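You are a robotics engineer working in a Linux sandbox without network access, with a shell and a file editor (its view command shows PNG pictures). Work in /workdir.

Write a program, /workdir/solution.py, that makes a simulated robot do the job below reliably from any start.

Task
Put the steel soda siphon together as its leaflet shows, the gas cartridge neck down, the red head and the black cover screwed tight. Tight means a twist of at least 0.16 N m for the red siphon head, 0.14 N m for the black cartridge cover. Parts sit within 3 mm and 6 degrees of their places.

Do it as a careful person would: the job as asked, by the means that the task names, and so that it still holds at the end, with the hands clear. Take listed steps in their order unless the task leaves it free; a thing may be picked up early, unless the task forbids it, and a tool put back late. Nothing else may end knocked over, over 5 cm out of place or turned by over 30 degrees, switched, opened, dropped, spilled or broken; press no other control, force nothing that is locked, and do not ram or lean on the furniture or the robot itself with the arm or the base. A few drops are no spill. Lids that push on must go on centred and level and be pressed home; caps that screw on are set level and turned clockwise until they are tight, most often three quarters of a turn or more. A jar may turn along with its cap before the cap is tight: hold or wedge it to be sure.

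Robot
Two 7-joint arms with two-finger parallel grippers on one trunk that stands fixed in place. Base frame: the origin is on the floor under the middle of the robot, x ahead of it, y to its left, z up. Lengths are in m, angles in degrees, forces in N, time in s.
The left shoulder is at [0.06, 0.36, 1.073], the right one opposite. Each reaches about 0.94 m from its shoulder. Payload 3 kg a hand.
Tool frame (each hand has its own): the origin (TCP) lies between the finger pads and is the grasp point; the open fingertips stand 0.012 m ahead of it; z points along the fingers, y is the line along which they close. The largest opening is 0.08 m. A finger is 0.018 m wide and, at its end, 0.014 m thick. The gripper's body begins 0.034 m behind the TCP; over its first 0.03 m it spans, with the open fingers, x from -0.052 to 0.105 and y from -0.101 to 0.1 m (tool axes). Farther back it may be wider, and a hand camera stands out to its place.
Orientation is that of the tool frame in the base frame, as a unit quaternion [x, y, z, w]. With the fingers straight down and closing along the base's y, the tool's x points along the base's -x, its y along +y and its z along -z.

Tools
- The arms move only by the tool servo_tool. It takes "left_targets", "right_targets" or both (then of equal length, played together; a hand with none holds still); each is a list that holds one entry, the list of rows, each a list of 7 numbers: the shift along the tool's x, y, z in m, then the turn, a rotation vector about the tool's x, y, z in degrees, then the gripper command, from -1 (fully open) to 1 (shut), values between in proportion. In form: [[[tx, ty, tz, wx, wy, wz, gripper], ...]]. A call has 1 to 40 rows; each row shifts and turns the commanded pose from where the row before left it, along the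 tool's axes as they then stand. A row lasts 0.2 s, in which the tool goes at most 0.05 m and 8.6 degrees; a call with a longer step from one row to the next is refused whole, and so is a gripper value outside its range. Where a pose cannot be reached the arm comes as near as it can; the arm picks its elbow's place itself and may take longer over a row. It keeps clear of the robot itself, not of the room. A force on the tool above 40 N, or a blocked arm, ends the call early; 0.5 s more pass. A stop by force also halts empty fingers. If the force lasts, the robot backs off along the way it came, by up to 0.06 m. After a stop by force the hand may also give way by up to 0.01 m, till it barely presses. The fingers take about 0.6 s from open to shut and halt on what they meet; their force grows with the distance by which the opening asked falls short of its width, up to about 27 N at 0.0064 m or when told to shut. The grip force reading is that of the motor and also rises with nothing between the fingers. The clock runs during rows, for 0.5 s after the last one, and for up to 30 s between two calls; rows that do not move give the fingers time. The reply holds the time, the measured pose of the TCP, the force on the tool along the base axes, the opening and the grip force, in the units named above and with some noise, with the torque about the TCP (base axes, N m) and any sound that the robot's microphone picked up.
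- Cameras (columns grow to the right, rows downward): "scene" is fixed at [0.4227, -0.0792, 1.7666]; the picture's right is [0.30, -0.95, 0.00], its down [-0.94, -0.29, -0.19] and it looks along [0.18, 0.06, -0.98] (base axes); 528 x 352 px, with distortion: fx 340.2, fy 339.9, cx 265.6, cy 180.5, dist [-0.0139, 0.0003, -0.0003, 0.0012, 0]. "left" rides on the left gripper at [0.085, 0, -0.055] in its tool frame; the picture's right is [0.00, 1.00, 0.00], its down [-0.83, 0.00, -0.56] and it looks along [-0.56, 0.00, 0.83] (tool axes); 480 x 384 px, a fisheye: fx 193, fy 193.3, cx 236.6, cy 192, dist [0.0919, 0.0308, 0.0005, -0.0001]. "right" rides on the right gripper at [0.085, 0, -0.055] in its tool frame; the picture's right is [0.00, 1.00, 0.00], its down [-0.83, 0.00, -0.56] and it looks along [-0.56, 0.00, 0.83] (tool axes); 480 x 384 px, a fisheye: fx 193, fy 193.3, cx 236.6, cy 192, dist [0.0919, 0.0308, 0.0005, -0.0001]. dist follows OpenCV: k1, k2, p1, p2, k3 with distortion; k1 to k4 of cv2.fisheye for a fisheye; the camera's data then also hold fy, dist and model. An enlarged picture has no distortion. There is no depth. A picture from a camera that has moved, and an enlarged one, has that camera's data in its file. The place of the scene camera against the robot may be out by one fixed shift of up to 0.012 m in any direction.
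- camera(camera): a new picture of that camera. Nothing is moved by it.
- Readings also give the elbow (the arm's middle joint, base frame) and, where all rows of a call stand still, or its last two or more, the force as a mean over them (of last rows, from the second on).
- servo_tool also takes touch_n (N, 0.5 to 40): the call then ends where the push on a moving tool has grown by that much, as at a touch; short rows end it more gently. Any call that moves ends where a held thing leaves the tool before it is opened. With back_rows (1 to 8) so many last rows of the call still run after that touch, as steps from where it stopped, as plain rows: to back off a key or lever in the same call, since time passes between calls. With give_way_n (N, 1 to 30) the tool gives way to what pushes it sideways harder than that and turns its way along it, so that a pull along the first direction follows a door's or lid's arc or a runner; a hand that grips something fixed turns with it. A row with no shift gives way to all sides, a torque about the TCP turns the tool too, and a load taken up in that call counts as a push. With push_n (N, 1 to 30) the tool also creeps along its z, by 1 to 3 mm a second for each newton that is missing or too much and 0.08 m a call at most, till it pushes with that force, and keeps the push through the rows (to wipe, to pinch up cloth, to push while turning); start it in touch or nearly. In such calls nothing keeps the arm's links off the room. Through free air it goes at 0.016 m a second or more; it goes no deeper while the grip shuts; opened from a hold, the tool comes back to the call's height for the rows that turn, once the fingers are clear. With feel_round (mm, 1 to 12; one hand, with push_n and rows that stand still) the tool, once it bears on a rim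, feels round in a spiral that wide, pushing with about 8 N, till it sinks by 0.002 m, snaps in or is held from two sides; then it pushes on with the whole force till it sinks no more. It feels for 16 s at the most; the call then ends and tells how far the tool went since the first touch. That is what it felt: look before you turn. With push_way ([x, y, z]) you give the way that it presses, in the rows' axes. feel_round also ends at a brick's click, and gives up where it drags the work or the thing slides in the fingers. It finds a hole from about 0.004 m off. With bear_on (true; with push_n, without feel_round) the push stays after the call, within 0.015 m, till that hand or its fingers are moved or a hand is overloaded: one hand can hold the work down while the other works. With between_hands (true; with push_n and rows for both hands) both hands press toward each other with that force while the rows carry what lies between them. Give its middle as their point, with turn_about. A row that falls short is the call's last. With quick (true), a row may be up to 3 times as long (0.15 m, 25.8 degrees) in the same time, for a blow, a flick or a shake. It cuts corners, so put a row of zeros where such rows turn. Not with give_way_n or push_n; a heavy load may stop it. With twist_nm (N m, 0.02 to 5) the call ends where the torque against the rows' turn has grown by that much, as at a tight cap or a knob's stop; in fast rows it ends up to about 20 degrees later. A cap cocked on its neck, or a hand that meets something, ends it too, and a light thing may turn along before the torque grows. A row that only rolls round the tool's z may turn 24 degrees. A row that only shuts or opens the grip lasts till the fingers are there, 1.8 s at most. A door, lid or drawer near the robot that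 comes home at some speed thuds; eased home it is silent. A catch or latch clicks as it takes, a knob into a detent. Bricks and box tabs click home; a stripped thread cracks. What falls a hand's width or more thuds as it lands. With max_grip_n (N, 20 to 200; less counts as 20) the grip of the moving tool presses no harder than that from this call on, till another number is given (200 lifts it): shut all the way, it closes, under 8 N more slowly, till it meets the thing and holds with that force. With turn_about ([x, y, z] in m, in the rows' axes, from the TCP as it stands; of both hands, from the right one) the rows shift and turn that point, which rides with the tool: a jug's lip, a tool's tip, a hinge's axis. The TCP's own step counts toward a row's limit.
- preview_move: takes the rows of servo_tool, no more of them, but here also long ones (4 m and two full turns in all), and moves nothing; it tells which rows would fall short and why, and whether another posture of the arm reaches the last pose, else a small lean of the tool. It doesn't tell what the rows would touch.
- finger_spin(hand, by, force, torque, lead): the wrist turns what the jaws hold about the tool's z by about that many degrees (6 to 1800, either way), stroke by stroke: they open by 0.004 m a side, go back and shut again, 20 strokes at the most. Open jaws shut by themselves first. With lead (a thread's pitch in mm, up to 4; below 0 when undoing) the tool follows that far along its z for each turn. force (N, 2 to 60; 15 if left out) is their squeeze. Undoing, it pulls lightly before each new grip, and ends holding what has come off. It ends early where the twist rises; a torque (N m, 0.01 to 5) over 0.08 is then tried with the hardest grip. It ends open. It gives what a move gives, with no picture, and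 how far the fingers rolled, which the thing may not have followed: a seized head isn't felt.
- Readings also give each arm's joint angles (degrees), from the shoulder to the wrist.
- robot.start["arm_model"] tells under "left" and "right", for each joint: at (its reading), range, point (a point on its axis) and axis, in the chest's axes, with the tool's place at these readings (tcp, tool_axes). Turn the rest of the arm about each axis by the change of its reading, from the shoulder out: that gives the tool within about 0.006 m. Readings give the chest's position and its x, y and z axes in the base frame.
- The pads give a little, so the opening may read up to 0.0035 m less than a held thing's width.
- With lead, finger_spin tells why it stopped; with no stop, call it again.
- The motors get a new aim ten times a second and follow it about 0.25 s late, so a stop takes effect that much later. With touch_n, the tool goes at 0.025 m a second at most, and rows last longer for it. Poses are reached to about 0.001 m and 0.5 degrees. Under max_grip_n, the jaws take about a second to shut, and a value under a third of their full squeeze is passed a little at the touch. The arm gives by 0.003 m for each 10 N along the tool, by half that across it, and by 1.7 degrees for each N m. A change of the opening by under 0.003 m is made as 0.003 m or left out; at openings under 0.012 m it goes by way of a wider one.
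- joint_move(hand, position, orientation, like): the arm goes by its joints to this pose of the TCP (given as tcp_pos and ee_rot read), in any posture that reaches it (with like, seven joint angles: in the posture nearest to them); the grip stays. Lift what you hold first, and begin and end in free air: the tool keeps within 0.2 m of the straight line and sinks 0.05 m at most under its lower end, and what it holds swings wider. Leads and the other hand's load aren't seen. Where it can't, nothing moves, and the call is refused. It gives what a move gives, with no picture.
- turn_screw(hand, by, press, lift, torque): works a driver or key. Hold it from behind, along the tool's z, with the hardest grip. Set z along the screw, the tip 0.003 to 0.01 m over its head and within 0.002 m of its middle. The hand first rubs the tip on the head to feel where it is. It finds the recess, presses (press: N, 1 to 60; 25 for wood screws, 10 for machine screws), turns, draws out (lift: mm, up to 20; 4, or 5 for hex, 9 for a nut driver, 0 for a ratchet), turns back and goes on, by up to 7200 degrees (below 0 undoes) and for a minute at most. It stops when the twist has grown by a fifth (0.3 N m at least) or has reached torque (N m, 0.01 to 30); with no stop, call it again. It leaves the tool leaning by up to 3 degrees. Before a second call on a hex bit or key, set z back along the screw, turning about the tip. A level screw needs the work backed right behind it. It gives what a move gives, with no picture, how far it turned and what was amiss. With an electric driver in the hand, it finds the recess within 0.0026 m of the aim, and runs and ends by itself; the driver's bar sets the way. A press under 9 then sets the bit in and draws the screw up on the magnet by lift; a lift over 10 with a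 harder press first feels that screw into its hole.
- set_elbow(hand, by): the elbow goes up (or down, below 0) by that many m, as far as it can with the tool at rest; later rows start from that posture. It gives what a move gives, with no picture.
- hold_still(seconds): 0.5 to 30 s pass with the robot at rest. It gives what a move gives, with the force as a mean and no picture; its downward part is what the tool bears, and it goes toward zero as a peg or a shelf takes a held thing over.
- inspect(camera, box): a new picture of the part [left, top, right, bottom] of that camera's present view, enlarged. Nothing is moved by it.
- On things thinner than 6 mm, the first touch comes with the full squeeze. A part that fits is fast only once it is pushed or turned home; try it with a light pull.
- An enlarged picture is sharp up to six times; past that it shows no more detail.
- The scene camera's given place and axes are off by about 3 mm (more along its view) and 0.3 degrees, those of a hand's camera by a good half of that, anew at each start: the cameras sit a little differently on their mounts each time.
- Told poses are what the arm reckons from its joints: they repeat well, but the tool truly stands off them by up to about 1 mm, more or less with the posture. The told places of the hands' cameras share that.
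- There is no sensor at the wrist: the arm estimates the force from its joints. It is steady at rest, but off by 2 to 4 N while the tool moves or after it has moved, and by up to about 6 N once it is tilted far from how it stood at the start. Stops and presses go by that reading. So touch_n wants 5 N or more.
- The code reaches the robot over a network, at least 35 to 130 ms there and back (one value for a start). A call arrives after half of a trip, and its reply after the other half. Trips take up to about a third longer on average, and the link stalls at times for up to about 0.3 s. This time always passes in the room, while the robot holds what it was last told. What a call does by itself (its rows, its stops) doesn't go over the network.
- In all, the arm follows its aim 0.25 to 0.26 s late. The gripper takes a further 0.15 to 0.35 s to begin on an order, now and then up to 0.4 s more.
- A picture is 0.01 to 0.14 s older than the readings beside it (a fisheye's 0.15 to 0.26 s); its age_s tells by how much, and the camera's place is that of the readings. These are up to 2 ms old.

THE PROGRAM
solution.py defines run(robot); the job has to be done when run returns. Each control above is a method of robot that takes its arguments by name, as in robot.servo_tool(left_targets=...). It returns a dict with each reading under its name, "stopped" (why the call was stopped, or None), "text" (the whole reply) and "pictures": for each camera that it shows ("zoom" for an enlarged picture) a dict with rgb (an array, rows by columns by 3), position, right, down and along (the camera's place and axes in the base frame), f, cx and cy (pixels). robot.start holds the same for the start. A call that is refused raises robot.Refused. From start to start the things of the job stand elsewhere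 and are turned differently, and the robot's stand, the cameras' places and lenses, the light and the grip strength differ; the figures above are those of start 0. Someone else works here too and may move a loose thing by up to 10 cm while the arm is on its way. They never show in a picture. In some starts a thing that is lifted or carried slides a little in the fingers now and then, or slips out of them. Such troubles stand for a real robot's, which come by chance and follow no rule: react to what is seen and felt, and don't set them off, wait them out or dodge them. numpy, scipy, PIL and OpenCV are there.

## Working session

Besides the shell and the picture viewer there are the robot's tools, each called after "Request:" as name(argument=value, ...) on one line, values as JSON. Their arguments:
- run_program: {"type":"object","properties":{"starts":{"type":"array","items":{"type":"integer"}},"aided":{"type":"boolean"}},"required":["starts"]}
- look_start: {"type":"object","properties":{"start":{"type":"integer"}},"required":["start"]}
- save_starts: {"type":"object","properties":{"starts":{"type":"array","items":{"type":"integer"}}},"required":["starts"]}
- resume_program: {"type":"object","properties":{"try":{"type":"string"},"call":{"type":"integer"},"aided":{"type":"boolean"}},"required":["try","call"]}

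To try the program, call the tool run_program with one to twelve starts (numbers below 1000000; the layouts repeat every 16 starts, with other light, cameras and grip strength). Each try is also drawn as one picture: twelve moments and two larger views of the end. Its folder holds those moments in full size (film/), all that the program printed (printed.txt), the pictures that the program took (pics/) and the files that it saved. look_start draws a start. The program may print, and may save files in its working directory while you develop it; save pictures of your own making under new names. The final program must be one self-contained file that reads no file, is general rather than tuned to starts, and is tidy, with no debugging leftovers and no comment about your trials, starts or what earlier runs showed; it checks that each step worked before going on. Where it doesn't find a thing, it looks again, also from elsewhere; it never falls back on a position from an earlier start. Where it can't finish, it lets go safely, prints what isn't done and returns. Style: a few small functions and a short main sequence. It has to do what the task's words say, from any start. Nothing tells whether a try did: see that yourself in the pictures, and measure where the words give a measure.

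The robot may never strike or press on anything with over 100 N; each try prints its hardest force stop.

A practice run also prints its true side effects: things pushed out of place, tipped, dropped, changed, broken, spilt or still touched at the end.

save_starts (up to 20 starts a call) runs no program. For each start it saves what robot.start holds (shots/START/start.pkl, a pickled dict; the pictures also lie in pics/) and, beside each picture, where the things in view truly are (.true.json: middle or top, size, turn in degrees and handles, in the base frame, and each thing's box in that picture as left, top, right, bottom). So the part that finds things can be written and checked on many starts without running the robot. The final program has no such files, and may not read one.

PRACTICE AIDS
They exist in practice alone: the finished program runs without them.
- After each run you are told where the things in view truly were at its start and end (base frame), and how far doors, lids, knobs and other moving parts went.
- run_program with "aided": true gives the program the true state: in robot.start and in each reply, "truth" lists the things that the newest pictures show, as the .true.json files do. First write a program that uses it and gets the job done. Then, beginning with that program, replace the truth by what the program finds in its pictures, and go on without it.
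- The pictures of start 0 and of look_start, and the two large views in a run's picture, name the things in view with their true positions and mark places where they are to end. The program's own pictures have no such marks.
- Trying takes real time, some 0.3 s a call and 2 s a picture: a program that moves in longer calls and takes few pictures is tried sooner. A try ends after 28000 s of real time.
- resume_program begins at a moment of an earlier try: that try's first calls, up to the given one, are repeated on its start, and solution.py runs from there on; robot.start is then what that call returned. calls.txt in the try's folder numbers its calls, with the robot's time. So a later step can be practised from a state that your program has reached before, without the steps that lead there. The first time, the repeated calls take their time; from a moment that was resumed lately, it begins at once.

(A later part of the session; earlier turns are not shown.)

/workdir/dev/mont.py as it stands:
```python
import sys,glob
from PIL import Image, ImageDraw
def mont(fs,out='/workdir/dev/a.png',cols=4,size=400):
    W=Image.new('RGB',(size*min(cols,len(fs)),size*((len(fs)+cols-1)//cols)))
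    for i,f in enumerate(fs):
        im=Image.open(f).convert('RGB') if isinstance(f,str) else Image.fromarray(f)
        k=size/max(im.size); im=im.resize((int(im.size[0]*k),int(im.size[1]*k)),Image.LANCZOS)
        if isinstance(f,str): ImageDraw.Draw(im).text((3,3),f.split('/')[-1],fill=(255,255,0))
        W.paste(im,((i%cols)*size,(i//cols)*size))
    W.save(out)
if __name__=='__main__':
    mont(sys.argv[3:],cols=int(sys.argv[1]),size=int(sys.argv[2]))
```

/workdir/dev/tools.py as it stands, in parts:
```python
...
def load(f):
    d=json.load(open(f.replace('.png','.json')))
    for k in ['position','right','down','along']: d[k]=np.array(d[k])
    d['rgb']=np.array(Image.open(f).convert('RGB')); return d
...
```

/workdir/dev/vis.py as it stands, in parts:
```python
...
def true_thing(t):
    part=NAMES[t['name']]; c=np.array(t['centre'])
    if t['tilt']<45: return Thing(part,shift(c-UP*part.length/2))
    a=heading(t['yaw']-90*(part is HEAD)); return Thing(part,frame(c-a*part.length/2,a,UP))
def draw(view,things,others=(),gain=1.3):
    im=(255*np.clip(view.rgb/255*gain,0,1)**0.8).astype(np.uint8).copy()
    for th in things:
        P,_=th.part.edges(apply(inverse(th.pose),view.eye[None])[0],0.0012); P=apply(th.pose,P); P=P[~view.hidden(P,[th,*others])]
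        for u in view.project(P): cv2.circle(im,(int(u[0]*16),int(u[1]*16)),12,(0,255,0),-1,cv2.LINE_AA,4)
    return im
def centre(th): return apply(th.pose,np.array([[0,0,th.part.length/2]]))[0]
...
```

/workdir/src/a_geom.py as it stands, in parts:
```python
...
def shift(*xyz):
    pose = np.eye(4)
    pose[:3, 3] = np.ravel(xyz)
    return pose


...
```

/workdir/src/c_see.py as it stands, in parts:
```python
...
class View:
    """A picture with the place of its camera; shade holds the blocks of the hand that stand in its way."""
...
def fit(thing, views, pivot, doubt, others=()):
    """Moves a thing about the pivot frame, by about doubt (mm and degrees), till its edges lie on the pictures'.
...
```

Request:
run_program(starts=[16], aided=true)

```text
start 16: the program ran to its end; ended at 20 s after 28 calls; force stops 0; side effects: none; picture: runs/012_start16/film.png
truly, at the start (base frame, m): steel siphon flask middle [0.619, -0.069, 0.822], turned 106.0 degrees; white level sleeve middle [0.736, 0.046, 0.864], turned -88.0 degrees; blue riser tube middle [0.792, 0.048, 0.824], turned -88.0 degrees; siphon gasket middle [0.758, -0.229, 0.744], turned 133.0 degrees; brass gas valve middle [0.541, -0.176, 0.756], turned 177.0 degrees; gas cartridge middle [0.618, 0.142, 0.773], turned -106.0 degrees; red siphon head middle [0.788, -0.126, 0.76], turned 85.0 degrees; black cartridge cover middle [0.538, -0.056, 0.756], turned -92.0 degrees; empanada middle [0.597, 0.275, 0.759], turned -86.0 degrees; tube holder middle [0.764, 0.047, 0.81], turned -88.0 degrees; empanada middle [0.68, 0.275, 0.759], turned -93.0 degrees; cartridge holder middle [0.655, -0.165, 0.753], turned -90.0 degrees; baking tray middle [0.675, 0.275, 0.745],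 turned -90.0 degrees; empanada middle [0.763, 0.275, 0.759], turned -88.0 degrees; empanada box inner wall middle [0.675, 0.393, 0.741], turned to 0.0 degrees (shut 90.0, open 0.0); empanada box left front ear middle [0.546, 0.442, 0.741], turned to -0.0 degrees (shut 90.0, open 0.0)
truly, at the end (base frame, m): steel siphon flask middle [0.619, -0.069, 0.822], turned 106.0 degrees; white level sleeve middle [0.736, 0.046, 0.864], turned -88.0 degrees; blue riser tube middle [0.792, 0.048, 0.824], turned -88.0 degrees; siphon gasket middle [0.758, -0.229, 0.744], turned 133.0 degrees; brass gas valve middle [0.541, -0.176, 0.756], turned 177.0 degrees; gas cartridge middle [0.618, 0.142, 0.773], turned -106.0 degrees; red siphon head middle [0.788, -0.126, 0.76], turned 85.0 degrees; black cartridge cover middle [0.538, -0.056, 0.756], turned -92.0 degrees; empanada middle [0.597, 0.275, 0.759], turned -86.0 degrees; tube holder middle [0.764, 0.047, 0.81], turned -88.0 degrees; empanada middle [0.68, 0.275, 0.759], turned -93.0 degrees; cartridge holder middle [0.655, -0.165, 0.753], turned -90.0 degrees; baking tray middle [0.675, 0.275, 0.745], turned -90.0 degrees; empanada middle [0.763, 0.275, 0.759], turned -88.0 degrees; empanada box inner wall middle [0.675, 0.393, 0.741], turned to 0.0 degrees (shut 90.0, open 0.0); empanada box left front ear middle [0.546, 0.442, 0.741], turned to -0.0 degrees (shut 90.0, open 0.0)
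truly, parts that move: empanada box inner wall turns from 90 (shut) to 0 (open) degrees: 0 at the start, 0 to 0 on the way, 0 at the end; empanada box left front ear turns from 90 (shut) to 0 (open) degrees: -0 at the start, -0 to -0 on the way, -0 at the end
rest0 reply [0. 0. 0.] now [ 0.  0.  0.  0.  0. -0.] cam [-0.42  0.88 -0.33 -0.07 -0.02  0.1 ]
rest1 reply [0. 0. 0.] now [ 0.  0.  0.  0.  0. -0.] cam [-0.42  0.88 -0.33 -0.07 -0.02  0.1 ]
rest2 reply [0. 0. 0.] now [ 0.  0.  0.  0.  0. -0.] cam [-0.32  0.89 -0.33 -0.07 -0.02  0.1 ]
rest reply [0. 0. 0.] now [ 0.  0.  0. -0.  0. -0.] cam [ 0.09 -0.09  0.23 -0.04 -0.03  0.03]
moved0 reply [-0.05  0.09  0.02] now [ 0.15 -0.09  0.26 -0.12  0.06  0.14] cam [-0.77  0.11 -0.3  -0.05  0.03  0.21]
moved1 reply [ 0.15 -0.09  0.26] now [ 0.15 -0.09  0.26 -0.12  0.06  0.14] cam [-0.77  0.11 -0.29 -0.05  0.03  0.21]
step0 reply [-0.09 -0.08 -0.01] now [-0.13 -0.08 -0.1  -0.12  0.06  0.14] cam [-0.9   0.04 -0.4  -0.07  0.03  0.22]
step1 reply [-0.13 -0.58 -0.1 ] now [-0.13 -0.58 -0.1  -0.12  0.06  0.14] cam [-0.9  -0.46 -0.4  -0.07  0.03  0.22]
step2 reply [ 0.18  0.22 -0.02] now [ 0.39  0.09  0.01 -0.12  0.06  0.14] cam [-0.41  0.46  0.05 -0.06  0.03  0.22]
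step3 reply [0.29 0.44 0.69] now [ 0.33  0.46  0.15 -0.12  0.06  0.14] cam [-0.5   0.68 -0.18 -0.06  0.05  0.2 ]
step4 reply [-0.18 -0.54  1.07] now [ 0.24 -0.23  0.06 -0.12  0.06  0.14] cam [-0.74  0.17 -0.   -0.05  0.05  0.21]
```

```bash
cd /workdir; cat > dev/t3.py <<'E'
from vis import *
ims=[]
for s in (16,17,18,19,20,21,22,23):
    d=pickle.load(open(f'/workdir/runs/010_start{s}/data.pkl','rb'))
    T=true_thing(d['truth']['red siphon head'])
    h='right' if centre(T)[1]<0.03 else 'left'
    v=View(d[1,h,'red siphon head']); th,q=fit(T,[v],shift(centre(T)),(4,4,1,0.5,0.5,8))
    ims.append(draw(v,[th]))
mont(ims,cols=4,size=480)
E
cd dev; python3 t3.py; ls ../runs/004_start0/pics | grep png | tr '\n' ' '
```

```text
000_left.png 000_right.png 000_scene.png 007_zoom.png 012_zoom.png 017_zoom.png 022_zoom.png 026_zoom.png 031_zoom.png 037_zoom.png 042_zoom.png 047_zoom.png 052_zoom.png 060_zoom.png 065_zoom.png 
```

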